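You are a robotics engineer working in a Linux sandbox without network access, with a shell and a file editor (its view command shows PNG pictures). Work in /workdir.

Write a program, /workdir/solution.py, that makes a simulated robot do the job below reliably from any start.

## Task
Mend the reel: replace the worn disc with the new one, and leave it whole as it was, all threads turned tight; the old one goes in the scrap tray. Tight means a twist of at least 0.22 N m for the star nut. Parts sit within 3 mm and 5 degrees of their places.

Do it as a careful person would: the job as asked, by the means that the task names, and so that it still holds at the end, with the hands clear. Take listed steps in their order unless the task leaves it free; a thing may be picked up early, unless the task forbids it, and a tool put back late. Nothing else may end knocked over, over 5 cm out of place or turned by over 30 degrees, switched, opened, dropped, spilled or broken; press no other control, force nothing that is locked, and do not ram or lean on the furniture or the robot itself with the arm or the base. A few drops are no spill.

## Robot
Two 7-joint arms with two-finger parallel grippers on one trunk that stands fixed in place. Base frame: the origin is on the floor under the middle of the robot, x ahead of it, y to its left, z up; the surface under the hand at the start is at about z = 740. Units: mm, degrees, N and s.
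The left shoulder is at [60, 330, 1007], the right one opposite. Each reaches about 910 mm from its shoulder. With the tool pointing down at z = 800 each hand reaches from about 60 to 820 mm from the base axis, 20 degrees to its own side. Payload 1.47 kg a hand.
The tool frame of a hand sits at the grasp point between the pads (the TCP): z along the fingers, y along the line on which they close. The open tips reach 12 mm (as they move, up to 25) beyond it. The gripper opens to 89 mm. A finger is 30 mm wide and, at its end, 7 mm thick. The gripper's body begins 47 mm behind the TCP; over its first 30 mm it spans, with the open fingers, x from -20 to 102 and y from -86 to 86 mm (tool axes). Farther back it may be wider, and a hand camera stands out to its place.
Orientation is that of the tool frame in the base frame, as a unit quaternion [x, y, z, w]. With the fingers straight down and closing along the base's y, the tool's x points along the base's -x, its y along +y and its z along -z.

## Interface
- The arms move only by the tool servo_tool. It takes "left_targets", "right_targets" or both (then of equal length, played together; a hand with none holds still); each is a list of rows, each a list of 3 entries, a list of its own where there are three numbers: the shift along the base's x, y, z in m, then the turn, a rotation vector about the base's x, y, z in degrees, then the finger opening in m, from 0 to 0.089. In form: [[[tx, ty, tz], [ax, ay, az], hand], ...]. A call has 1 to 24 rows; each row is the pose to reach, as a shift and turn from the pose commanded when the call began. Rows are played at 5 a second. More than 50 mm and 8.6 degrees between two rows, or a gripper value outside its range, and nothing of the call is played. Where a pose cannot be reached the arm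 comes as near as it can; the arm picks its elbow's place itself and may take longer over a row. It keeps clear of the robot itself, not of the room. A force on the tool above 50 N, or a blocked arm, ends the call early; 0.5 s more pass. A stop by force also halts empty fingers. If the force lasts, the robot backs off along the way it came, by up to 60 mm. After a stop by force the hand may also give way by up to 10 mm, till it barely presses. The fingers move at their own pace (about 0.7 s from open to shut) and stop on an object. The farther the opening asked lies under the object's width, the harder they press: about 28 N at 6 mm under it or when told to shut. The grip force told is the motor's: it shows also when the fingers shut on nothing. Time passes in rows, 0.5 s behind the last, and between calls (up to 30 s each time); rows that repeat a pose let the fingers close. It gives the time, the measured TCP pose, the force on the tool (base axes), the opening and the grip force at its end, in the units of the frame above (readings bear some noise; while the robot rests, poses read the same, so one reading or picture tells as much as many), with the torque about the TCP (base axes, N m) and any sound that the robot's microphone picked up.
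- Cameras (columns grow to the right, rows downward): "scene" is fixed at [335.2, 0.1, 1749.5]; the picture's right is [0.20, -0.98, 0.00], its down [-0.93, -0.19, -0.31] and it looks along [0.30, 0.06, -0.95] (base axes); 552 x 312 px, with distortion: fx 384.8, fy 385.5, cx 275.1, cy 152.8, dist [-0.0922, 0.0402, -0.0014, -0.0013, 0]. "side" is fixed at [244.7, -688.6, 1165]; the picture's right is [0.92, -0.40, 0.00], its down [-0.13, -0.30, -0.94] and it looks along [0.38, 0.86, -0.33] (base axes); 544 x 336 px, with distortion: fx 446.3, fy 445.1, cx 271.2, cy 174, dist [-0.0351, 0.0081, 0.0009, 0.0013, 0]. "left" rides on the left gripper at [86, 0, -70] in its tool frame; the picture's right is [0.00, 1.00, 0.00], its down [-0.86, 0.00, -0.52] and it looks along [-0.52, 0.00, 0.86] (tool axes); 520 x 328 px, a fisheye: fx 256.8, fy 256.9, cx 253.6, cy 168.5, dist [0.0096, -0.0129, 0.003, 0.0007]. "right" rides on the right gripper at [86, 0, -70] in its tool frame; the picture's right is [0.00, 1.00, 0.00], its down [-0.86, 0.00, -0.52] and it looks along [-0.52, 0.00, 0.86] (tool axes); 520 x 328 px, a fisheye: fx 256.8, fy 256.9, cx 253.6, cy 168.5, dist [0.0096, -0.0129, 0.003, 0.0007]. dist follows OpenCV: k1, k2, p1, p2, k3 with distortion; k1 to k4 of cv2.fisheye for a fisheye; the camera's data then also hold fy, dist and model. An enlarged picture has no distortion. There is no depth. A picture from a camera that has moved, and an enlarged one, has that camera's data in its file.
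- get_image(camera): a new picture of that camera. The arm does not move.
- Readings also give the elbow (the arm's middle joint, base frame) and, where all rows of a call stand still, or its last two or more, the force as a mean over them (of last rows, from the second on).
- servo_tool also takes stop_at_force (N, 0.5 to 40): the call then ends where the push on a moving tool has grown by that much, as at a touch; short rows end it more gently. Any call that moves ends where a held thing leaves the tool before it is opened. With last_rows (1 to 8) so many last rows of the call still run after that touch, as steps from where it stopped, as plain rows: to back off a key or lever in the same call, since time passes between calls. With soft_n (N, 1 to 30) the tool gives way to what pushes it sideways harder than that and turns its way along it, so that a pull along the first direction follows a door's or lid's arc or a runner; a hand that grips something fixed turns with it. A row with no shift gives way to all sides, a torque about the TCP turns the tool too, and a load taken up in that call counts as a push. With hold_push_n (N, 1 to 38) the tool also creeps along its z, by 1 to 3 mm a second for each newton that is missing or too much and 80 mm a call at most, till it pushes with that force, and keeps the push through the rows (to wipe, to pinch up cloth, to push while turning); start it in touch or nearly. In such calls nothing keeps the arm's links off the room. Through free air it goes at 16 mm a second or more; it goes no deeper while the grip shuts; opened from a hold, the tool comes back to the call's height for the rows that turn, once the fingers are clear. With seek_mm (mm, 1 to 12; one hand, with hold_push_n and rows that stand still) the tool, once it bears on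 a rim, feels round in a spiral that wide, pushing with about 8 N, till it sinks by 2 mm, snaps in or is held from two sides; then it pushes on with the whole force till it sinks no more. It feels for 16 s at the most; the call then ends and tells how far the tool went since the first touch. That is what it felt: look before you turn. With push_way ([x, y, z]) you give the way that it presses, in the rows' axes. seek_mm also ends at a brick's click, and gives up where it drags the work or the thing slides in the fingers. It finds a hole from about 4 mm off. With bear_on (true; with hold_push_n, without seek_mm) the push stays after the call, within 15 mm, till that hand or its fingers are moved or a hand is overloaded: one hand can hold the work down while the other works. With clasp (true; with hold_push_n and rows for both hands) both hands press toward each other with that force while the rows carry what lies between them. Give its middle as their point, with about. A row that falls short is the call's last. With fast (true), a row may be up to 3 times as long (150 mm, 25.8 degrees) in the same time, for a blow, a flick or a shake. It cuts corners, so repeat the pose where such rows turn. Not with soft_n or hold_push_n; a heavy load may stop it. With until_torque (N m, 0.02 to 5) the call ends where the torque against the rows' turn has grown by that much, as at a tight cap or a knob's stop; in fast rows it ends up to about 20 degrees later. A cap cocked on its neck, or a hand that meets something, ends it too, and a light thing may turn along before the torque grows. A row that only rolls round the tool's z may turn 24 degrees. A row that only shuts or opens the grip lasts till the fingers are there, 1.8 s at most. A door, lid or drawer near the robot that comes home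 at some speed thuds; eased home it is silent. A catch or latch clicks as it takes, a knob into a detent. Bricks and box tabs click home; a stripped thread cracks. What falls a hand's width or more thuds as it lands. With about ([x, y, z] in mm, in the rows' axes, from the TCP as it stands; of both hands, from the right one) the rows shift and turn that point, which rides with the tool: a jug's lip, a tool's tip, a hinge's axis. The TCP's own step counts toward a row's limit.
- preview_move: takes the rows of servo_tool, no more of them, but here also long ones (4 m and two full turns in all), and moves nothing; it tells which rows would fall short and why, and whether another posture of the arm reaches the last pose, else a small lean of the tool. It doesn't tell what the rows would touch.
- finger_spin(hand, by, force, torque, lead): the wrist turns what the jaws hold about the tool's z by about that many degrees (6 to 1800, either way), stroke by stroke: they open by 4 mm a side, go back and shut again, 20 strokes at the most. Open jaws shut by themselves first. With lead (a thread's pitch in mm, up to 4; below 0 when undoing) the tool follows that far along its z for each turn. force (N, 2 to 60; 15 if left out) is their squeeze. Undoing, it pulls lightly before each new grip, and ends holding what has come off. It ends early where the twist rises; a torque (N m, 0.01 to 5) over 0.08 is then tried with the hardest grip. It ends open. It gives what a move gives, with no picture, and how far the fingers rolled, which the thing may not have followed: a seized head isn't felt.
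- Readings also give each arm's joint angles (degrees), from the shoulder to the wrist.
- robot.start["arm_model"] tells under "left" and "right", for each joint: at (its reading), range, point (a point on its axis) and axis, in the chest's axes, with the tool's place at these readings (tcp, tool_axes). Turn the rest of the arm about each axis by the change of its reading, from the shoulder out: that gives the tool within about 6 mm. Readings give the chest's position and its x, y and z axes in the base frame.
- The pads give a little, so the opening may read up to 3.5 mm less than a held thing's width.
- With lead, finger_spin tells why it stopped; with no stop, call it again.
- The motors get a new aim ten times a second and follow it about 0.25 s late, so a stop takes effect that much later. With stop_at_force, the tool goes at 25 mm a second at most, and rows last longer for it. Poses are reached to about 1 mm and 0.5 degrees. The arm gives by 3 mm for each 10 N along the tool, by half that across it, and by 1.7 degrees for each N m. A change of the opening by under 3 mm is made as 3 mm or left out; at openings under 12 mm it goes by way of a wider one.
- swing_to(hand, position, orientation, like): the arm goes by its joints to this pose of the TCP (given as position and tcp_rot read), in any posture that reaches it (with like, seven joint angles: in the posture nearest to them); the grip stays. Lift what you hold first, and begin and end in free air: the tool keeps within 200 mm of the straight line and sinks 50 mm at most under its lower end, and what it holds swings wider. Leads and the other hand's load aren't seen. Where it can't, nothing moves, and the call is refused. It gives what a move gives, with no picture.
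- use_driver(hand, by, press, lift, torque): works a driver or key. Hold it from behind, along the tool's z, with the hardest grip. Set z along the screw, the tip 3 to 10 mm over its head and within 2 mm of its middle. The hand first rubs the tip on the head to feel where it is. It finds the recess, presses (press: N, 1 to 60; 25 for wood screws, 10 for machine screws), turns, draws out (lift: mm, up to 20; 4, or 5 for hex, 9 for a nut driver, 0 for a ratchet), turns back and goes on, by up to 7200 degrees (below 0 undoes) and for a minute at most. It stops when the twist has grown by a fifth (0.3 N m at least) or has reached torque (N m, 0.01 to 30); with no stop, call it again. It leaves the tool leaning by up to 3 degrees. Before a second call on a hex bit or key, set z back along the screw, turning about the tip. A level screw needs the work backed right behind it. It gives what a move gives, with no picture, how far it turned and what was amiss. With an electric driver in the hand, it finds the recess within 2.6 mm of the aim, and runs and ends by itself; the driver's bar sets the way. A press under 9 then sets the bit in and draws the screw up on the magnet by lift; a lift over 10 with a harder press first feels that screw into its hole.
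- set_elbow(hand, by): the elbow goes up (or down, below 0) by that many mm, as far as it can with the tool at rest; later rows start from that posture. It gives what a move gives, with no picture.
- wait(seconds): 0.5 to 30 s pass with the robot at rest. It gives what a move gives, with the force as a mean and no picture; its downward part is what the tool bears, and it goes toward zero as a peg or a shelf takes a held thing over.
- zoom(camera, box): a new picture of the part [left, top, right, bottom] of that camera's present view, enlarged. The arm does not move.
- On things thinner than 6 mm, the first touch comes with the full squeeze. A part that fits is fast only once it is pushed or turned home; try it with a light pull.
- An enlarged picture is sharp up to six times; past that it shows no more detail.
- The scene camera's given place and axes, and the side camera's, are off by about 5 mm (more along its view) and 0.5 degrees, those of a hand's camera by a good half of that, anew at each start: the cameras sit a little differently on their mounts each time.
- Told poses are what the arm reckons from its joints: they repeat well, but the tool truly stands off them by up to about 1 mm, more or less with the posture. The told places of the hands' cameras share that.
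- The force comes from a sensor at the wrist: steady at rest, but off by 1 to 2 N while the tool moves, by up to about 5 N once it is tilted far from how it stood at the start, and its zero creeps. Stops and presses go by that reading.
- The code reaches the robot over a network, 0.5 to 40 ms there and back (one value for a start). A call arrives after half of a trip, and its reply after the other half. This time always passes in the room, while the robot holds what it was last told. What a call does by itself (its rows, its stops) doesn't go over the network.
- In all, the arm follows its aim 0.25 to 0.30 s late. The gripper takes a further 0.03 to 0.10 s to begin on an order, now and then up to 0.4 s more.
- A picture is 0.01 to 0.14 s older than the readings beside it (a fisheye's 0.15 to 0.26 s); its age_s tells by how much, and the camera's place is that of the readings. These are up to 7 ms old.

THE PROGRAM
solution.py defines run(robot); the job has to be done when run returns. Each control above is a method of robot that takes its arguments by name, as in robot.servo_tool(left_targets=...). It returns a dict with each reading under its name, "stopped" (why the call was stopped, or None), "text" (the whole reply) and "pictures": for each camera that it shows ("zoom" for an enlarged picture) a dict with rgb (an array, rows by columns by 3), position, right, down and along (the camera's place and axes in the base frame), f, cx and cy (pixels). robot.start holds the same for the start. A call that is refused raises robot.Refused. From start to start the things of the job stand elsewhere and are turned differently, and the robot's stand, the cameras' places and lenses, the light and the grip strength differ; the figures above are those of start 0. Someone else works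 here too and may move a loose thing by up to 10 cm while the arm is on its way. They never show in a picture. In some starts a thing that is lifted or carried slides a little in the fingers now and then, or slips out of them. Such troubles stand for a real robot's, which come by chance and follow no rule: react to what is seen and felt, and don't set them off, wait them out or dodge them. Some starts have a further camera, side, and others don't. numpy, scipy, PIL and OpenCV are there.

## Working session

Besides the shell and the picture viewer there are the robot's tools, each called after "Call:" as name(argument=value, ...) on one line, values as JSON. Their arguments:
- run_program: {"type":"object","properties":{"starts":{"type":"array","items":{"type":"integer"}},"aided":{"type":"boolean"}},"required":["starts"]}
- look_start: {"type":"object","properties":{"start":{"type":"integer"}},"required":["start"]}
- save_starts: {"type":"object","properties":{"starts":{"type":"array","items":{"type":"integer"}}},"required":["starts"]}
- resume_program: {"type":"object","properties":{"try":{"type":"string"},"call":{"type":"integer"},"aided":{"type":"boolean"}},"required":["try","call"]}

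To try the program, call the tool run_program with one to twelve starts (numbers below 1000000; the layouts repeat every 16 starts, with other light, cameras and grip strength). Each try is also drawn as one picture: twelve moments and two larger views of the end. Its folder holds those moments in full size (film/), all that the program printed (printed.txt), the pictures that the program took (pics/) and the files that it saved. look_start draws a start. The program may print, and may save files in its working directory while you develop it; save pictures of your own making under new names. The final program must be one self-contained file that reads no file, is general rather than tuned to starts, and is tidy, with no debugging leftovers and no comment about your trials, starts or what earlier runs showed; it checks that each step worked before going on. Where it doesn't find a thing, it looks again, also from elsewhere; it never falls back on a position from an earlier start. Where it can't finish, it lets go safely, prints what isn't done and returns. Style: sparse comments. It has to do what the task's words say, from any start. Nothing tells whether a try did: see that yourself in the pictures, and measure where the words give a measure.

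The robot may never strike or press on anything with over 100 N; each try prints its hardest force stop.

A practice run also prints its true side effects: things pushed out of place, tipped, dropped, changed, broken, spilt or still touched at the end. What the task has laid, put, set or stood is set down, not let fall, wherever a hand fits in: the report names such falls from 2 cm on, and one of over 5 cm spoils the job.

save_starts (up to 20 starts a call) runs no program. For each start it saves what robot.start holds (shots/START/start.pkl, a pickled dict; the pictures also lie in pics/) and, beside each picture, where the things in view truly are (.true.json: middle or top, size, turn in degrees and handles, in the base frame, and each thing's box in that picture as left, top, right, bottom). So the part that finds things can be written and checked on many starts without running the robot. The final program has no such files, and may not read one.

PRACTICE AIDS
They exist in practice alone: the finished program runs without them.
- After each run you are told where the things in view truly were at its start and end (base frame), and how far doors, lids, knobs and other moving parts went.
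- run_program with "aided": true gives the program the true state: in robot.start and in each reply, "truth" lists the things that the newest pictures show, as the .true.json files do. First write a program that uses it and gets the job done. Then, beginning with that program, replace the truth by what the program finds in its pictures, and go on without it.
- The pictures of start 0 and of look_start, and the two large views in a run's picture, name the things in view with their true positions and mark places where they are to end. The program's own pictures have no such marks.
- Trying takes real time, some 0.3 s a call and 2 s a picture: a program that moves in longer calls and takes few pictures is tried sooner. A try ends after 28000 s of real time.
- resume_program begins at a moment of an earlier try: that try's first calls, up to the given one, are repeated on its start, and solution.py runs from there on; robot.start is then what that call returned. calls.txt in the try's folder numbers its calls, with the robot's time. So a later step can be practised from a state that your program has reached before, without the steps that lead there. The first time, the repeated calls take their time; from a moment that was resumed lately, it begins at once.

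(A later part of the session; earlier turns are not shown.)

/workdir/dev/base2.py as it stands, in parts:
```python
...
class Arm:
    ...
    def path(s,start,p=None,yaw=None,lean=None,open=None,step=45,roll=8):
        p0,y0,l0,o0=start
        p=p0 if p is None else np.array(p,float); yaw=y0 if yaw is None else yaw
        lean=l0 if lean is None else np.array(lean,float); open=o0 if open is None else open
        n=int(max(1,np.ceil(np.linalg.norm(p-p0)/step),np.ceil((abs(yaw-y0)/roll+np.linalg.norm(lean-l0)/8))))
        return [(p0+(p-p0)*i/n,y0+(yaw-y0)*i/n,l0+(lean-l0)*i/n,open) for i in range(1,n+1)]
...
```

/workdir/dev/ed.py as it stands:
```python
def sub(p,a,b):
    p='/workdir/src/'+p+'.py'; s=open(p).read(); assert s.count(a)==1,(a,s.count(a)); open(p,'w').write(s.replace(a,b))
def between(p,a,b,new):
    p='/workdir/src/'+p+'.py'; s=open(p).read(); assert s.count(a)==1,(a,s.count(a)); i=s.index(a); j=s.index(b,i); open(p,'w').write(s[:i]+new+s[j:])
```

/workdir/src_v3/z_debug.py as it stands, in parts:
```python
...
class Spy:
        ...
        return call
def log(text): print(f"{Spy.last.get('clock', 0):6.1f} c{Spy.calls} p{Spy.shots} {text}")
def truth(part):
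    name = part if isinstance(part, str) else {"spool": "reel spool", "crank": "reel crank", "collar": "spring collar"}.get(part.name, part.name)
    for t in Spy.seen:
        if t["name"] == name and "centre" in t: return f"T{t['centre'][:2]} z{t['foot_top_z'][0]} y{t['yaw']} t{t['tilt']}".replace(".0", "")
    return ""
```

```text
 362.3 c232 p48   level? star nut [464.4 118.7 740. ] -> [464.6 119.1 740. ] yaw 90.0 score 0.86 T[464, 120] z740 y-150 t0
 367.6 c236 p49   held star nut [464.9 119.6 740.2] x 0.7 z -0.9 tilt 0.6 yaw 0.0 score 0.79 T[465, 120] z740 y-150 t1
 371.5 c238 p49       hover left [590.5  48.9 885.6  89.3   0. ] j [ 10.4  30.8  21.8  91.2 -12.4  60.2 -55.3]
 371.5 c239 p50   held star nut [590.1  48.6 857.3] x 0.3 z -0.8 tilt 1.0 yaw 0.0 score 0.75 T[590, 50] z857 y-151 t1
 373.1 c240 p50   home star nut [590.2  49.6 873.8] over goal -0.5
 463.1 c290 p50     stop [589.9  49.8 867.9] F [ 0.3  1.9 -0.1]  the torque grew by the amount asked; the commanded pose is 
 463.1 c290 p50   screw rise 0.3 F [ 0.3  1.9 -0.1] w 32.8
 471.9 c302 p50   tight [ 0  0  8  8 12  9 16 18 20 21 19 35 40 51] w 32.8 32.8
 476.5 c305 p50       hover left [590.5  48.9 900.   90.    0. ] j [ 12.1  29.8  20.   89.6 -11.3  62.6 -54.9]
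 480.8 c308 p50   proud 0.00
 480.8 c308 p50 DONE screw on the star nut and tighten it
The reel is mended.

start 26: the program ran to its end; ended at 460 s after 292 calls; force stops 0; side effects: none; picture: runs/017_start26/film.png
truly, at the start (base frame, mm): new disc middle [501.0, -183.0, 744.0], turned -138.0 degrees; reel spool middle [590.0, 100.0, 802.0], turned -90.0 degrees; reel crank middle [590.0, 86.0, 835.0], turned -90.0 degrees; spring collar middle [590.0, 100.0, 836.0], turned -90.0 degrees; star nut middle [590.0, 100.0, 847.0], turned -90.0 degrees; scrap tray top [691.0, -177.0, 744.0], turned -56.0 degrees; scrap tray middle [691.0, -177.0, 752.0], turned -56.0 degrees
truly, at the end (base frame, mm): reel spool middle [590.0, 100.0, 802.0], turned 179.0 degrees; reel crank middle [590.0, 87.0, 835.0], turned -90.0 degrees; spring collar middle [590.0, 101.0, 836.0], turned -92.0 degrees; star nut middle [590.0, 100.0, 847.0], turned 170.0 degrees; worn disc middle [694.0, -177.0, 748.0], turned -59.0 degrees; scrap tray top [691.0, -177.0, 744.0], turned -56.0 degrees
ft [444.2  89.6 900.3  90.    0. ] j [ 25.4   1.5   6.6 127.   -0.2  51.4 -57.9]
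 317.9 c196 p36   level? collar [444.2  89.6 740.3] -> [444.8  90.  740.3] yaw -0.0 score 0.83 T[444, 90] z740 y-90 t0
 319.1 c198 p37       hover left [444.8  90.  900.3  90.    0. ] j [ 25.4   1.5   6.6 126.9  -0.1  51.5 -57.9]
 320.3 c200 p38   level? collar [444.8  90.  740.3] -> [444.5  89.9 740.3] yaw -0.0 score 0.76 T[444, 90] z740 y-90 t0
 326.1 c203 p38   grip collar [444.7  89.9 767. ] w 22.0 f 27.8 F [0.3 0.5 0. ]
 326.1 c204 p39   held collar [444.7  89.9 740. ] x 0.6 z -1.8 tilt -2.4 yaw 0.0 score 0.76 T[445, 90] z740 y-90 t0
 330.3 c206 p39       hover left [590.2 100.2 885.9  89.    0. ] j [ 19.4  25.1   4.7  97.2  -2.4  57.9 -66. ]
 330.3 c207 p40   held collar [590.5 100.3 859.1] x -0.1 z -1.1 tilt -2.4 yaw 0.0 score 0.74 T[590, 100] z859 y-91 t0
 332.9 c208 p40   home collar [590.5 100.4 858.3] over goal -0.0
 334.9 c211 p41   mounted? collar +-0.4 yaw 0.0 score 0.73 T[590, 100] z831 y-91 t4
 334.9 c211 p41 DONE put on the collar
 336.7 c212 p41       hover left [458.5 160.2 900.3  90.    0. ] j [ 19.9  -2.2   3.2 131.3   0.1  50.8 -67.2]
 336.7 c213 p42   level? star nut [458.5 160.2 740.3] -> [457.9 160.2 740.3] yaw 90.6 score 0.86 T[458, 160] z740 y-149 t0
 336.7 c214 p43   plan cost 2.0 (0.0) left yaw 91 tilt 0 span 33 tcp [457.9 160.2 767.3]
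 338.0 c215 p43       hover left [457.9 160.2 900.3  90.6   0. ] j [ 19.9  -2.3   3.2 131.1   0.1  51.  -66.4]
 339.2 c217 p44   level? star nut [457.9 160.2 740.3] -> [458.3 160.2 740.3] yaw 90.6 score 0.84 T[458, 160] z740 y-149 t0
 344.7 c221 p45   held star nut [458.2 160.2 740.1] x -0.6 z -0.6 tilt 0.0 yaw 0.0 score 0.78 T[458, 161] z740 y-149 t1
 348.7 c223 p45       hover left [590.2 100.2 885.9  89.    0. ] j [ 19.5  25.2   4.6  97.2  -2.3  57.9 -66. ]
 348.7 c224 p46   held star nut [590.4  99.8 858.7] x -0.5 z -0.6 tilt 0.4 yaw 0.0 score 0.76 T[590, 101] z858 y-151 t0
 350.6 c225 p46   home star nut [590.2  99.3 874.3] over goal -0.3
 432.1 c269 p46     stop [589.8  99.3 868.2] F [-0.3 -1.3  0. ]  the torque grew by the amount asked; the commanded pose is 
 432.1 c269 p46   screw rise 0.3 F [-0.3 -1.3  0. ] w 32.3
 446.9 c285 p46   tight [ 0  0  8 13 15 13 18 21 26 19 36 32 37 43] w 32.7 33.1
 453.1 c288 p46       hover left [590.2 100.2 900.3  90.    0. ] j [ 18.2  24.    6.3  96.5  -3.2  59.6 -64.3]
 457.3 c291 p46   proud 0.20
 457.3 c291 p46 DONE screw on the star nut and tighten it
The reel is mended.

start 27: the program ran to its end; ended at 497 s after 314 calls; force stops 0; side effects: none; picture: runs/017_start27/film.png
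truly, at the start (base frame, mm): new disc middle [770.0, -57.0, 744.0], turned -179.0 degrees; reel spool middle [690.0, 150.0, 802.0], turned -90.0 degrees; reel crank middle [690.0, 136.0, 835.0], turned -90.0 degrees; spring collar middle [690.0, 150.0, 836.0], turned -90.0 degrees; star nut middle [690.0, 150.0, 847.0], turned -90.0 degrees; scrap tray top [612.0, -79.0, 744.0], turned -61.0 degrees; scrap tray middle [612.0, -79.0, 752.0], turned -61.0 degrees
truly, at the end (base frame, mm): new disc middle [690.0, 150.0, 780.0], turned 138.0 degrees; reel spool middle [690.0, 150.0, 802.0], turned -90.0 degrees; reel crank middle [690.0, 137.0, 835.0], turned -91.0 degrees; spring collar middle [690.0, 150.0, 836.0], turned -91.0 degrees; star nut middle [690.0, 150.0, 847.0], turned -71.0 degrees; worn disc middle [615.0, -84.0, 748.0], turned -89.0 degrees; scrap tray top [612.0, -79.0, 744.0], turned -61.0 degrees
 0.52 T[690, 136] z815 y-90 t4
 352.3 c214 p39 DONE put on the crank
 355.2 c215 p39       hover left [548.6 122.  899.5  90.    0. ] j [ 15.1  15.5   8.6 109.1  -2.8  55.5 -64.9]
 355.2 c216 p40   level? collar [548.6 122.  739.5] -> [550.  122.2 739.5] yaw -0.0 score 0.79 T[547, 121] z740 y-90 t0
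 356.4 c218 p41       hover left [550.  122.1 899.5  90.    0. ] j [ 15.1  15.7   8.6 108.6  -2.9  55.8 -65. ]
 357.6 c220 p42   level? collar [550.  122.2 739.5] -> [548.5 122.3 739.5] yaw -0.0 score 0.77 T[547, 121] z740 y-90 t0
 363.0 c223 p42   grip collar [548.3 122.1 766.8] w 22.0 f 27.3 F [0.2 0.3 0.1]
 363.0 c224 p43   held collar [548.3 122.2 739.8] x 1.1 z -1.4 tilt 3.0 yaw 0.0 score 0.77 T[548, 121] z740 y-90 t0
 367.3 c226 p43       hover left [690.7 151.2 885.1  89.5   0. ] j [ 10.9  41.5   7.3  71.4  -5.1  67.1 -72.2]
 367.3 c227 p44   held collar [691.5 151.5 857.6] x 1.4 z -2.4 tilt 3.6 yaw 0.0 score 0.78 T[691, 151] z858 y-90 t1
 369.7 c228 p44   home collar [690.7 151.1 857.7] over goal 0.2
 371.7 c231 p45   mounted? collar +-0.2 yaw 0.0 score 0.67 T[690, 150] z831 y-90 t4
 371.7 c231 p45 DONE put on the collar
 373.4 c232 p45       hover left [552.6 193.8 899.5  90.    0. ] j [  9.   11.9   6.8 113.7  -1.5  54.5 -73.6]
 373.4 c233 p46   level? star nut [552.6 193.8 739.5] -> [552.5 193.6 739.5] yaw 90.6 score 0.87 T[551, 193] z740 y-30 t0
 374.7 c235 p47       hover left [552.5 193.6 899.5  90.6   0. ] j [  9.1  12.1   6.7 113.6  -1.5  54.6 -72.9]
 375.9 c237 p48   level? star nut [552.5 193.6 739.5] -> [552.5 193.4 739.5] yaw 90.6 score 0.87 T[551, 193] z740 y-30 t0
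 381.6 c241 p49   held star nut [553.1 193.2 739.7] x -1.2 z -0.8 tilt 0.6 yaw 0.0 score 0.82 T[553, 193] z740 y-29 t0
 385.9 c243 p49       hover left [690.7 151.2 885.1  89.5   0. ] j [ 11.2  41.5   7.1  71.5  -5.2  67.2 -71.8]
 385.9 c244 p50   held star nut [690.3 151.2 857.5] x -1.4 z -3.8 tilt 0.6 yaw 0.0 score 0.76 T[690, 151] z861 y-30 t0
 387.5 c245 p50   home star nut [690.6 150.4 871.9] over goal -1.9
 477.2 c295 p50     stop [691.2 149.8 868.7] F [1.5 0.  0.8]  the torque grew by the amount asked; the commanded pose is 
 477.2 c295 p50   screw rise 0.3 F [1.5 0.  0.8] w 32.8
 486.4 c307 p50   tight [ 0  0  6  9  9 12 15 22 21 20 35 31 38 43] w 32.8 32.8
 489.7 c310 p50       hover left [690.7 151.2 899.5  90.    0. ] j [  8.1  41.4  12.1  69.6  -8.4  69.7 -69.7]
 493.9 c313 p50   proud -0.20
 493.9 c313 p50 DONE screw on the star nut and tighten it
The reel is mended.
```

```bash
cd /workdir && python3 - <<'E'
import sys; sys.path.insert(0,'dev')
from ed import *
sub('z_debug',"""def log(text): print(f"{Spy.last.get('clock', 0):6.1f} c{Spy.calls} p{Spy.shots} {text}")""",
"""def log(text):
    with open("log.txt", "a") as f: f.write(f"{Spy.last.get('clock', 0):6.1f} c{Spy.calls} p{Spy.shots} {text}\\n")
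_print = print
def print(text): log(text); _print(text)""")
E
grep -v hover runs/017_start24/printed.txt | sed -n '/DONE put the worn/,$p' | cut -c1-190 | head -40; echo; grep -v hover runs/017_start23/printed.txt | cut -c1-190 | sed -n '1,/DONE put on the crank/p'
```

```text
 241.7 c136 p20 DONE put the worn disc in the scrap tray
 247.1 c139 p21   level? new disc [404.   40.  739.3] -> [408.1  42.9 739.3] yaw 0.0 score 0.66 T[408, 42] z740 y70 t0
 249.4 c143 p23   level? new disc [408.1  42.9 739.3] -> [407.9  43.5 739.3] yaw 0.0 score 0.65 T[408, 42] z740 y70 t0
 254.9 c146 p23   grip new disc [408.7  43.6 765.5] w 37.2 f 27.9 F [-0.7 -0.8  0.3]
 254.9 c147 p24   held new disc [408.7  43.6 739.4] x 0.4 z -0.7 tilt -1.6 yaw 0.0 score 0.82 T[409, 42] z740 y71 t0
 258.9 c150 p25   held new disc [590.1  51.1 857.5] x 0.3 z -0.8 tilt -1.4 yaw 0.0 score 0.76 T[590, 50] z858 y72 t0
 268.8 c152 p25     stop [589.6  51.8 806.2] F [-1.2 -0.3  1.1]  it sank and bears again, or is held from two sides; the com
 268.8 c152 p25   seek [590.2  50.9 862.1] -> [589.6  51.8 806.2]
 269.6 c153 p25   home new disc [589.6  51.8 806.2] over goal -0.7
 272.9 c157 p26   mounted? new disc +0.7 yaw 0.0 score 0.53 T[590, 50] z776 y77 t0
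 272.9 c157 p26 DONE put on the new disc
 274.5 c159 p27   level? spool [572.2 217.8 739.3] -> [572.8 219.3 739.3] yaw 0.0 score 0.75 T[573, 217] z740 y-90 t0
 274.5 c160 p28   plan cost 3.0 (3.0) left yaw 180 tilt 0 span 54 tcp [572.8 219.3 771.3]
 279.0 c163 p29   level? spool [572.8 219.3 739.3] -> [572.5 217.8 739.3] yaw 0.0 score 0.80 T[573, 217] z740 y-90 t0
 284.2 c166 p29   grip spool [572.5 217.3 770.8] w 53.6 f 28.7 F [-0.4 -0.4  0.4]
 284.2 c167 p30   held spool [572.4 217.2 738.8] x 1.0 z -2.2 tilt -0.6 yaw 0.0 score 0.64 T[573, 218] z740 y-90 t0
 288.5 c169 p30     stop [583.6 107.9 889.7] F [-0.4 -1.4  0.1]  the held thing left the tool; the commanded pose is now the
 288.5 c169 p30     LOST spool [583.6 107.9 889.7] w 42.0
Trying again: the spool slipped out of the fingers
 291.5 c174 p32   anyhow? spool [624.  194.  751.3] -> [618.6 193.6 767.6] bore [ 20.1 -97.9   1.4] score 0.70 T[623, 178] z729 y12 t90
 301.4 c180 p35   all round spool [625.1 161.6 765.9] bore [-19.4  98.1   1.9] yaw -171 score 0.71 T[623, 178] z729 y12 t90
 301.4 c181 p36   plan cost 131.5 (74.5) left yaw 191 tilt 0 span 34 tcp [621.8 178.3 785.6]
 314.6 c185 p36   grip spool [621.9 178.2 785.2] w 34.0 f 28.2 F [-0.5 -1.1  0.4]
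Trying again: something lies where the spool was to go
Trying again: something lies where the spool was to go
Trying again: something lies where the spool was to go
Trying again: something lies where the spool was to go
Trying again: something lies where the spool was to go
Trying again: something lies where the spool was to go
Trying again: something lies where the spool was to go
Trying again: something lies where the spool was to go
Trying again: something lies where the spool was to go
 387.1 c223 p36     stop [402.7 304.4 903.6] F [-0.1 -1.3  0.1]  the held thing left the tool; the commanded pose is now the
 387.1 c223 p36     LOST spool [402.7 304.4 903.6] w 22.0
Trying again: the spool slipped out of the fingers
Not done: put on the spool; put on the crank; put on the collar; screw on the star nut and tighten it

   4.1 c2 p0     swing left [  84.6  -33.7  -49.7  121.3  -25.2   82.6 -136.5] [ 418.2  198.2 1049.6]
   6.3 c3 p0        -> [ 15.   28.7  10.3  78.2  -4.9  73.8 -64.4] [624.1  95.3 969.8]
   7.2 c5 p1   reel [624.  96.] -> [641.6  99.5 841.5] score 0.74
  14.5 c7 p2   calibrate [639.6  98.5 843.5] yaw 29.5 score 0.88
  20.2 c9 p3   calibrate [641.1  99.3 842.8] yaw -30.1 score 0.81
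  20.2 c9 p3   lens error left [0.4 0.8 2.1] place [640.3  98.7 841. ]
  27.2 c15 p4   bench 740.74 crank -90.7 score 0.30 tray [ 556.9 -124.5]
  27.2 c15 p4   new disc [ 672.  -112.   740.7]
  27.2 c15 p4 DONE find the reel
  28.6 c17 p5   mounted? star nut +-0.5 yaw -30.1 score 0.81 T[640, 100] z841 y-90 t0
 125.4 c68 p5   set down star nut at [508.  158.  740.7] yaw 90 tilt 0 level 0 gap 0.7
 129.1 c72 p6   level? star nut [508.  158.  740.7] -> [508.6 155.6 740.7] yaw 90.0 score 0.87 T[508, 158] z740 y-29 t0
 129.1 c72 p6 DONE take off the star nut
 130.9 c74 p7   mounted? collar +0.3 yaw 0.0 score 0.65 T[640, 100] z831 y-90 t0
 135.0 c76 p7   grip collar [640.8  98.6 858.6] w 22.1 f 27.6 F [0.2 0.  1. ]
 144.4 c81 p7   set down collar at [496.   84.  740.7] yaw 89 tilt 0 level 0 gap -0.1
 148.1 c85 p8   level? collar [496.   84.  740.7] -> [496.2  83.6 740.7] yaw 0.0 score 0.81 T[495, 86] z740 y-90 t0
 148.1 c85 p8 DONE take off the collar
 149.8 c87 p9   mounted? crank +2.0 yaw -90.7 score 0.50 T[640, 86] z815 y-90 t4
 155.6 c89 p9   grip crank [640.1  98.4 846.4] w 22.1 f 27.6 F [ 0.1 -0.3  0.5]
 158.4 c91 p9     SOUND heard: thud
 158.4 c91 p9     stop [577.6 264.9 886.6] F [ 0.3 -0.4  0.3]  the held thing left the tool; the commanded pose is now the
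 158.4 c91 p9     LOST crank [577.6 264.9 886.6] w 10.1
Trying again: the crank slipped out of the fingers
 160.9 c96 p11   anyhow? crank [576.  232.  752.7] -> [574.7 290.3 740.7] bore [-0.3 -4.4 99.9] score 0.55 T[573, 278] z739 y-90 t1
 175.9 c102 p14   all round crank [574.4 290.8 739.4] bore [ -0.9  -1.8 100. ] yaw -90 score 0.71 T[573, 278] z739 y-90 t1
 175.9 c102 p14 DONE take off the crank
 198.6 c105 p15   mounted? spool +0.6 yaw 0.0 score 0.60 T[640, 100] z785 y-90 t0
 204.5 c107 p15   grip spool [640.2  98.4 818. ] w 53.5 f 28.0 F [0.1 0.  0.5]
 214.5 c112 p15   set down spool at [488.    6.  740.7] yaw 89 tilt 0 level 0 gap 0.1
 218.2 c116 p16   level? spool [488.    6.  740.7] -> [488.2   6.  740.7] yaw 0.0 score 0.74 T[488, 8] z740 y-90 t0
 218.2 c116 p16 DONE take off the spool
 219.9 c118 p17   mounted? worn disc +1.0 yaw 0.0 score 0.57 T[640, 100] z776 y-90 t0
 227.9 c121 p17   grip worn disc [640.5 102.9 805.2] w 38.1 f 27.9 F [0.2 1.  1.1]
 229.7 c122 p17   plan cost 26.0 (26.0) left yaw 90 tilt 26 span 38.1 tcp [ 556.9 -120.2  775. ]
 231.6 c124 p18   tray [ 560. -127.] T[559, -123] z740 y178 t0
 238.6 c127 p18   set down worn disc at [ 556.9 -124.5  744.7] yaw 90 tilt 26 level 26 gap 1.0
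 244.0 c132 p19   level? worn disc [ 556.9 -124.5  744.7] -> [ 558.4 -124.   744.7] yaw 0.7 score 0.79 T[557, -123] z744 y-89 t0
 244.0 c133 p20 DONE put the worn disc in the scrap tray
 249.1 c135 p20     swing right [  25.1  -17.9  -41.8  124.8  -12.9   69.1 -100.8] [ 439.9 -480.3  999.9]
 251.9 c136 p20        -> [ 17.7  38.1   3.1  62.6  -2.   79.2 -69.2] [ 672.2 -113.2  971.4]
 253.8 c138 p21   level? new disc [ 672.  -112.   740.7] -> [ 672.5 -108.1  740.7] yaw 0.0 score 0.74 T[673, -109] z740 y85 t0
 253.8 c139 p22   plan cost 15.3 (15.3) right yaw -100 tilt 0 span 38 tcp [ 672.5 -108.1  766.8]
 259.4 c141 p23   calibrate [ 675.3 -111.3  741.2] yaw 0.0 score 0.80
 264.9 c143 p24   calibrate [ 672.7 -107.4  742. ] yaw 0.0 score 0.80
 264.9 c143 p24   lens error right [-1.9  1.3  0.9] place [ 674.  -109.5  740.7]
 267.4 c146 p25   level? new disc [ 672.5 -108.1  740.7] -> [ 674.4 -109.   740.7] yaw 0.0 score 0.80 T[673, -109] z740 y85 t0
 272.8 c149 p25   grip new disc [ 674.3 -108.7  766.8] w 26.0 f 0.2 F [0.  0.5 0.6]
Trying again: the fingers did not close on the new disc
 277.5 c154 p26   level? new disc [ 672.5 -108.1  740.7] -> [659.5 -93.3 740.7] yaw 0.0 score 0.08 T[689, -166] z740 y88 t0
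 277.5 c156 p28   anyhow? new disc [ 688.  -168.   745.2] -> [ 689.4 -166.8  740. ] bore [ -0.2  -0.1 100. ] score 0.85 T[689, -166] z740 y88 t0
 279.7 c158 p29   level? new disc [ 689.3 -166.3  740.7] -> [ 689.6 -167.3  740.7] yaw 0.0 score 0.78 T[689, -166] z740 y88 t0
 279.7 c159 p30   plan cost 15.0 (15.0) right yaw -90 tilt 0 span 38 tcp [ 689.6 -167.3  766.8]
 282.2 c162 p31   level? new disc [ 689.6 -167.3  740.7] -> [ 689.2 -166.   740.7] yaw 0.0 score 0.74 T[689, -166] z740 y88 t0
 287.6 c165 p31   grip new disc [ 689.6 -166.2  768. ] w 38.1 f 27.7 F [1.1 0.7 2.5]
 298.8 c170 p31   set down new disc at [428.   68.  740.7] yaw -90 tilt 0 level 0 gap 1.1
 309.0 c175 p32   level? new disc [428.   68.  740.7] -> [428.9  65.4 740.7] yaw -0.0 score 0.68 T[428, 67] z740 y88 t0
 309.0 c176 p33   plan cost 1.3 (1.3) left yaw 130 tilt 0 span 38 tcp [428.9  65.4 766.8]
 312.4 c179 p34   level? new disc [428.9  65.4 740.7] -> [427.8  65.  740.7] yaw -0.0 score 0.76 T[428, 67] z740 y88 t0
 317.8 c182 p34   grip new disc [427.8  65.4 767.2] w 36.7 f 28.4 F [0.2 0.  0.4]
 317.8 c183 p35   held new disc [427.8  65.4 741.1] x -0.1 z -0.4 tilt -1.6 yaw 0.0 score 0.78 T[427, 67] z740 y87 t0
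 323.2 c186 p36   held new disc [640.2  98.4 858.7] x -0.0 z -0.3 tilt -2.0 yaw 0.0 score 0.77 T[640, 100] z857 y46 t0
 327.9 c187 p36   home new disc [640.6  98.3 807.7] over goal -0.6
 331.2 c191 p37   mounted? new disc +0.8 yaw 0.0 score 0.50 T[640, 100] z776 y44 t0
 331.2 c191 p37 DONE put on the new disc
 332.9 c193 p38   level? spool [488.2   6.  740.7] -> [488.    5.2 740.7] yaw 0.0 score 0.76 T[488, 8] z740 y-90 t0
 335.2 c197 p40   level? spool [488.    5.2 740.7] -> [488.2   5.8 740.7] yaw 0.0 score 0.77 T[488, 8] z740 y-90 t0
 340.9 c200 p40   grip spool [488.6   5.8 773. ] w 53.5 f 28.2 F [ 0.  -0.4  0.6]
 340.9 c201 p41   held spool [488.5   5.8 741. ] x 0.2 z -1.2 tilt -1.0 yaw 0.0 score 0.68 T[488, 8] z740 y-90 t0
 344.9 c204 p42   held spool [641.1  99.1 858.8] x -0.5 z -0.8 tilt -1.0 yaw 0.0 score 0.61 T[641, 101] z858 y-91 t0
 349.5 c205 p42   home spool [640.5  98.3 818.1] over goal 0.4
 353.2 c209 p43   mounted? spool +0.3 yaw 0.0 score 0.58 T[640, 100] z785 y-91 t0
 353.2 c209 p43 DONE put on the spool
 355.1 c211 p44   level? crank [574.3 290.7 740.7] -> [574.7 289.7 740.7] yaw -90.5 score 0.62 T[573, 278] z739 y-90 t1
 357.7 c215 p46   level? crank [574.7 289.7 740.7] -> [576.  291.8 740.7] yaw -90.6 score 0.49 T[573, 278] z739 y-90 t1
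 363.3 c218 p46   grip crank [576.1 292.  767.7] w 22.1 f 27.5 F [ 0.5 -0.3 -0.1]
 363.3 c219 p47   held crank [576.  292.  740.7] x -8.5 z 7.2 tilt -6.6 yaw -0.8 score 0.48 T[575, 278] z739 y-92 t1
 368.6 c222 p48   held crank [640.5  99.5 859.2] x 0.9 z -0.9 tilt -2.0 yaw -1.0 score 0.45 T[640, 86] z857 y-92 t1
Trying again: the crank has shifted in the fingers
 378.1 c226 p48   set down crank at [578.  264.  740.7] yaw 89 tilt 0 level 0 gap -0.0
 381.8 c230 p49   level? crank [578.  264.  740.7] -> [579.4 261.  740.7] yaw -92.5 score 0.60 T[578, 250] z739 y-92 t1
 384.5 c234 p51   level? crank [579.4 261.  740.7] -> [578.6 261.1 740.7] yaw -92.4 score 0.52 T[578, 250] z739 y-92 t1
 390.2 c237 p51   grip crank [579.2 261.4 767.9] w 22.1 f 27.5 F [ 0.  -0.3 -0.2]
 390.2 c238 p52   held crank [579.3 261.4 740.9] x -11.2 z 7.1 tilt -5.6 yaw -1.2 score 0.46 T[578, 250] z739 y-92 t1
 394.3 c240 p52     stop [641.4  98.5 886.7] F [-0.1  0.   0.2]  the held thing left the tool; the commanded pose is now the
 394.3 c240 p52     LOST crank [641.4  98.5 886.7] w 10.1
Trying again: the crank slipped out of the fingers
 396.8 c244 p53   mounted? crank +11.7 yaw 72.4 score 0.13 T[581, 272] z738 y116 t90
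 396.8 c246 p55   anyhow? crank [608.   86.  752.7] -> [588.2  24.2 769.3] bore [99.9 -3.8 -3.2] score 0.27 T[581, 272] z738 y116 t90
 396.8 c247 p56   anyhow? crank [650.   70.  752.7] -> [683.5 115.3 808.4] bore [-19.7  54.1 -81.8] score 0.24 T[581, 272] z738 y116 t90
 396.8 c248 p57   anyhow? crank [674.   88.  752.7] -> [711.4 124.9 762.2] bore [-99.1  12.8  -4.3] score 0.37 T[581, 272] z738 y116 t90
 421.5 c254 p60   all round crank [706.8 113.8 784.4] bore [ 95.5  -6.5 -28.9] yaw -97 score 0.30 T[581, 272] z738 y116 t90
 442.4 c257 p61   anyhow? crank [644.  178.  752.7] -> [689.5 142.3 781.3] bore [ 2.5 82.  57.1] score 0.26 T[581, 272] z738 y116 t90
 452.4 c259 p62   mounted? crank +11.8 yaw -107.6 score 0.13 T[581, 272] z738 y116 t90
 452.4 c261 p64   anyhow? crank [594.   54.  752.7] -> [597.  118.1 758.9] bore [-57.7 -19.2 -79.4] score 0.29 T[581, 272] z738 y116 t90
 452.4 c262 p65   anyhow? crank [594.   84.  752.7] -> [602.4 150.  766.6] bore [-55.2  -4.  -83.3] score 0.32 T[581, 272] z738 y116 t90
 452.4 c263 p66   anyhow? crank [698.  166.  752.7] -> [719.  109.5 773.5] bore [-91.3   1.8 -40.7] score 0.34 T[581, 272] z738 y116 t90
 477.2 c269 p69   all round crank [724.6  82.4 789.9] bore [-86.    6.4 -50.6] yaw 95 score 0.34 T[581, 272] z738 y116 t90
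 498.2 c272 p70   anyhow? crank [612.  154.  752.7] -> [591.6  94.9 769.1] bore [99.6  3.7 -8.7] score 0.34 T[581, 272] z738 y116 t90
 511.4 c278 p73   all round crank [588.4  92.2 763.5] bore [99.8 -4.  -4.2] yaw 88 score 0.31 T[581, 272] z738 y116 t90
 529.0 c281 p75   anyhow? crank [566.  312.  752.7] -> [601.8 268.1 748.7] bore [-90.1 -43.3   3.5] score 0.54 T[581, 272] z738 y116 t90
 544.5 c287 p78   all round crank [601.3 265.5 749.6] bore [-89.8 -44.   -1.3] yaw 116 score 0.46 T[581, 272] z738 y116 t90
 544.5 c288 p79   plan cost 63.3 (63.3) left yaw 206 tilt 18 span 18 tcp [546.1 305.8 769.7]
 568.3 c292 p79   grip crank [545.6 305.5 770. ] w 17.9 f 27.8 F [-0.4 -0.6  0. ]
 581.1 c298 p79   set down crank at [578.  264.  740.7] yaw 206 tilt -30 level -73 gap -1.6
 589.3 c304 p81   anyhow? crank [564.  328.  752.7] -> [589.6 269.  740.8] bore [ -1.5   0.4 100. ] score 0.63 T[582, 284] z739 y115 t1
 602.8 c310 p84   all round crank [589.1 269.6 739.3] bore [ -2.    1.9 100. ] yaw 115 score 0.73 T[582, 284] z739 y115 t1
 624.0 c315 p86   level? crank [589.  269.7 740.7] -> [589.1 269.6 740.7] yaw 115.2 score 0.58 T[582, 284] z739 y115 t1
 629.5 c318 p86   grip crank [589.6 269.2 768. ] w 22.1 f 28.2 F [-0.2 -1.1 -0.8]
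 629.5 c319 p87   held crank [589.5 269.2 741. ] x -8.4 z 5.4 tilt -3.0 yaw 0.0 score 0.53 T[582, 284] z739 y115 t1
 636.9 c322 p88   held crank [640.8  98.7 858.9] x -6.3 z 2.7 tilt 2.6 yaw 0.2 score 0.60 T[641, 83] z853 y-90 t4
 646.6 c324 p88     stop [640.1 101.1 847.2] F [-0.4 -0.8  0.4]  it sank and bears again, or is held from two sides; the com
 646.6 c324 p88   seek [641.   98.4 880.6] -> [640.1 101.1 847.2]
 647.4 c325 p88   home crank [640.4 101.2 847.1] over goal 0.4
 655.3 c329 p89   mounted? crank +1.0 yaw -90.5 score 0.50 T[640, 86] z815 y-90 t4
 655.3 c329 p89 DONE put on the crank
```

```bash
cd /workdir && sed -n '180,200p' runs/017_start24/calls.txt | cut -c1-330; ls runs/017_start24 runs/017_start24/film
```

```text
180 301.4 s zoom
181 305.1 s get_image
182 308.9 s servo_tool
183 309.8 s servo_tool
184 313.7 s servo_tool
185 314.6 s servo_tool
186 316.7 s servo_tool
187 318.1 s servo_tool
188 319.0 s servo_tool
189 321.8 s servo_tool
190 323.6 s servo_tool
191 325.4 s servo_tool
192 326.3 s servo_tool
193 329.1 s servo_tool
194 331.0 s servo_tool
195 333.1 s servo_tool
196 334.0 s servo_tool
197 336.8 s servo_tool
198 338.6 s servo_tool
199 341.1 s servo_tool
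200 342.1 s servo_tool
runs/017_start24:
calls.txt
film
film.png
pics
printed.txt
solution.py

runs/017_start24/film:
00_0s.png
01_25s.png
02_47s.png
03_70s.png
04_94s.png
05_113s.png
06_147s.png
07_174s.png
08_218s.png
09_272s.png
10_322s.png
11_390s.png
```

View /workdir/runs/017_start24/film.png

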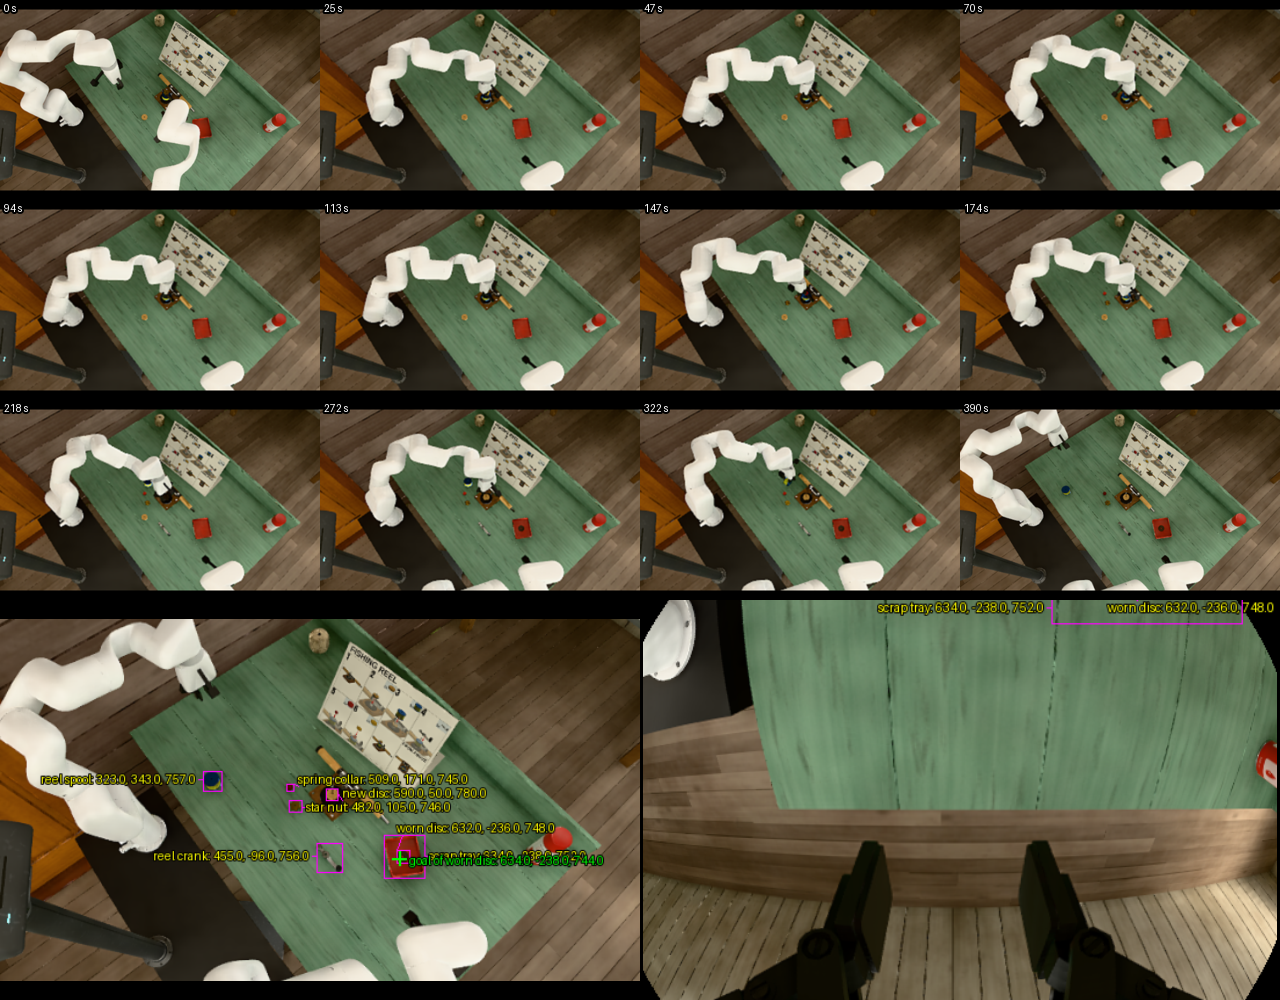

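```bash
cd /workdir && python3 - <<'E'
from PIL import Image
im=Image.open('runs/017_start24/film/10_322s.png'); print(im.size)
w,h=im.size
im.crop((int(w*0.38),int(h*0.18),int(w*0.62),int(h*0.55))).resize((700,600),Image.LANCZOS).save('v.png')
E
```

```text
(640, 400)
```

View /workdir/v.png

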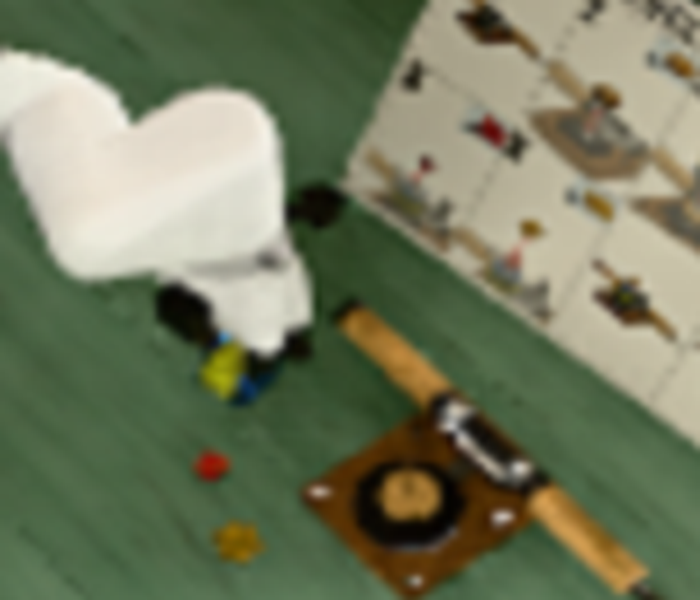

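```bash
cd /workdir && cat > solution.py <<'E'
import numpy as np
def run(robot):
    def show(tag, r):
        t = [x for x in robot.get_image(camera="left").get("truth") or [] if x["name"] == "reel spool"]
        print(tag, r["left_position"], r["left_width"], r["left_ft_force"], r["stopped"], t)
    show("start", robot.start)
    for k in range(4):
        r = robot.servo_tool(left_targets=[[[0, 0, 0.015 * i], [0, 0, 0], 0.022] for i in (1, 2)]); show("up", r)
    r = robot.servo_tool(left_targets=[[[-0.025 * i, 0.02 * i, 0], [0, 0, 0], 0.022] for i in (1, 2)]); show("over", r)
    r = robot.servo_tool(left_targets=[[[0, 0, -0.005 * i], [0, 0, 0], 0.022] for i in range(1, 25)], stop_at_force=4); show("down", r)
E
```

```text
(no output)
```

Call:
resume_program(try="runs/017_start24", call=185, aided=true)

```text
start 24: the program ran to its end; ended at 324 s after 13 calls; force stops 0; side effects: fr spool is still touched; picture: runs/018_start24/film.png
truly, at the start (base frame, mm): new disc middle [408.0, 42.0, 744.0], turned 70.0 degrees; reel spool middle [590.0, 50.0, 802.0], turned -90.0 degrees; reel crank middle [590.0, 36.0, 835.0], turned -90.0 degrees; spring collar middle [590.0, 50.0, 836.0], turned -90.0 degrees; star nut middle [590.0, 50.0, 847.0], turned -90.0 degrees; worn disc middle [590.0, 50.0, 780.0], turned -90.0 degrees; scrap tray top [634.0, -238.0, 744.0], turned -121.0 degrees; scrap tray middle [634.0, -238.0, 752.0], turned -121.0 degrees
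truly, at the end (base frame, mm): new disc middle [590.0, 50.0, 780.0], turned 77.0 degrees; reel spool middle [572.0, 219.0, 767.0], turned 11.0 degrees; reel crank middle [455.0, -96.0, 756.0], turned -90.0 degrees; spring collar middle [509.0, 171.0, 745.0], turned -89.0 degrees; star nut middle [482.0, 105.0, 746.0], turned 125.0 degrees; worn disc middle [632.0, -236.0, 748.0], turned -56.0 degrees; scrap tray top [634.0, -238.0, 744.0], turned -121.0 degrees; leaflet middle [869.0, 125.0, 873.0], turned -83.0 degrees; scrap tray middle [634.0, -238.0, 752.0], turned -121.0 degrees
start [621.9, 178.4, 785.3] 34.0 [-0.5, -1.1, 0.4] None [{'name': 'reel spool', 'centre': [623.0, 179.0, 767.0], 'size': [54.0, 54.0, 34.0], 'yaw': 11.0, 'tilt': 90, 'foot_top_z': [729.0, 805.0]}]
up [621.1, 178.7, 814.8] 34.0 [-0.5, -1.3, 0.6] None [{'name': 'reel spool', 'centre': [622.0, 179.0, 767.0], 'size': [54.0, 54.0, 34.0], 'yaw': 10.0, 'tilt': 89, 'foot_top_z': [729.0, 805.0]}]
up [621.2, 178.5, 845.9] 34.0 [-0.4, -0.6, -0.8] None [{'name': 'reel spool', 'centre': [621.0, 179.0, 798.0], 'size': [54.0, 54.0, 34.0], 'yaw': 10.0, 'tilt': 89, 'foot_top_z': [760.0, 836.0]}]
up [621.8, 178.6, 875.2] 34.0 [0.0, -0.8, -0.9] None [{'name': 'reel spool', 'centre': [622.0, 179.0, 827.0], 'size': [54.0, 54.0, 34.0], 'yaw': 10.0, 'tilt': 89, 'foot_top_z': [789.0, 866.0]}]
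up [622.2, 178.6, 906.3] 34.0 [-0.6, -0.6, -0.8] None [{'name': 'reel spool', 'centre': [622.0, 179.0, 859.0], 'size': [54.0, 54.0, 34.0], 'yaw': 10.0, 'tilt': 89, 'foot_top_z': [820.0, 897.0]}]
over [571.9, 218.4, 905.1] 34.0 [-0.3, -0.9, -1.3] None [{'name': 'reel spool', 'centre': [572.0, 219.0, 857.0], 'size': [54.0, 54.0, 34.0], 'yaw': 10.0, 'tilt': 89, 'foot_top_z': [819.0, 895.0]}]
down [572.2, 219.2, 814.5] 34.0 [-0.4, -1.1, 0.0] stopped in row 20 (left hand): the force on the tool changed by as much as was asked; the commanded pose now lies on the row's line, as far along as the tool got [{'name': 'reel spool', 'centre': [572.0, 219.0, 767.0], 'size': [54.0, 54.0, 34.0], 'yaw': 11.0, 'tilt': 90, 'foot_top_z': [729.0, 805.0]}]
```

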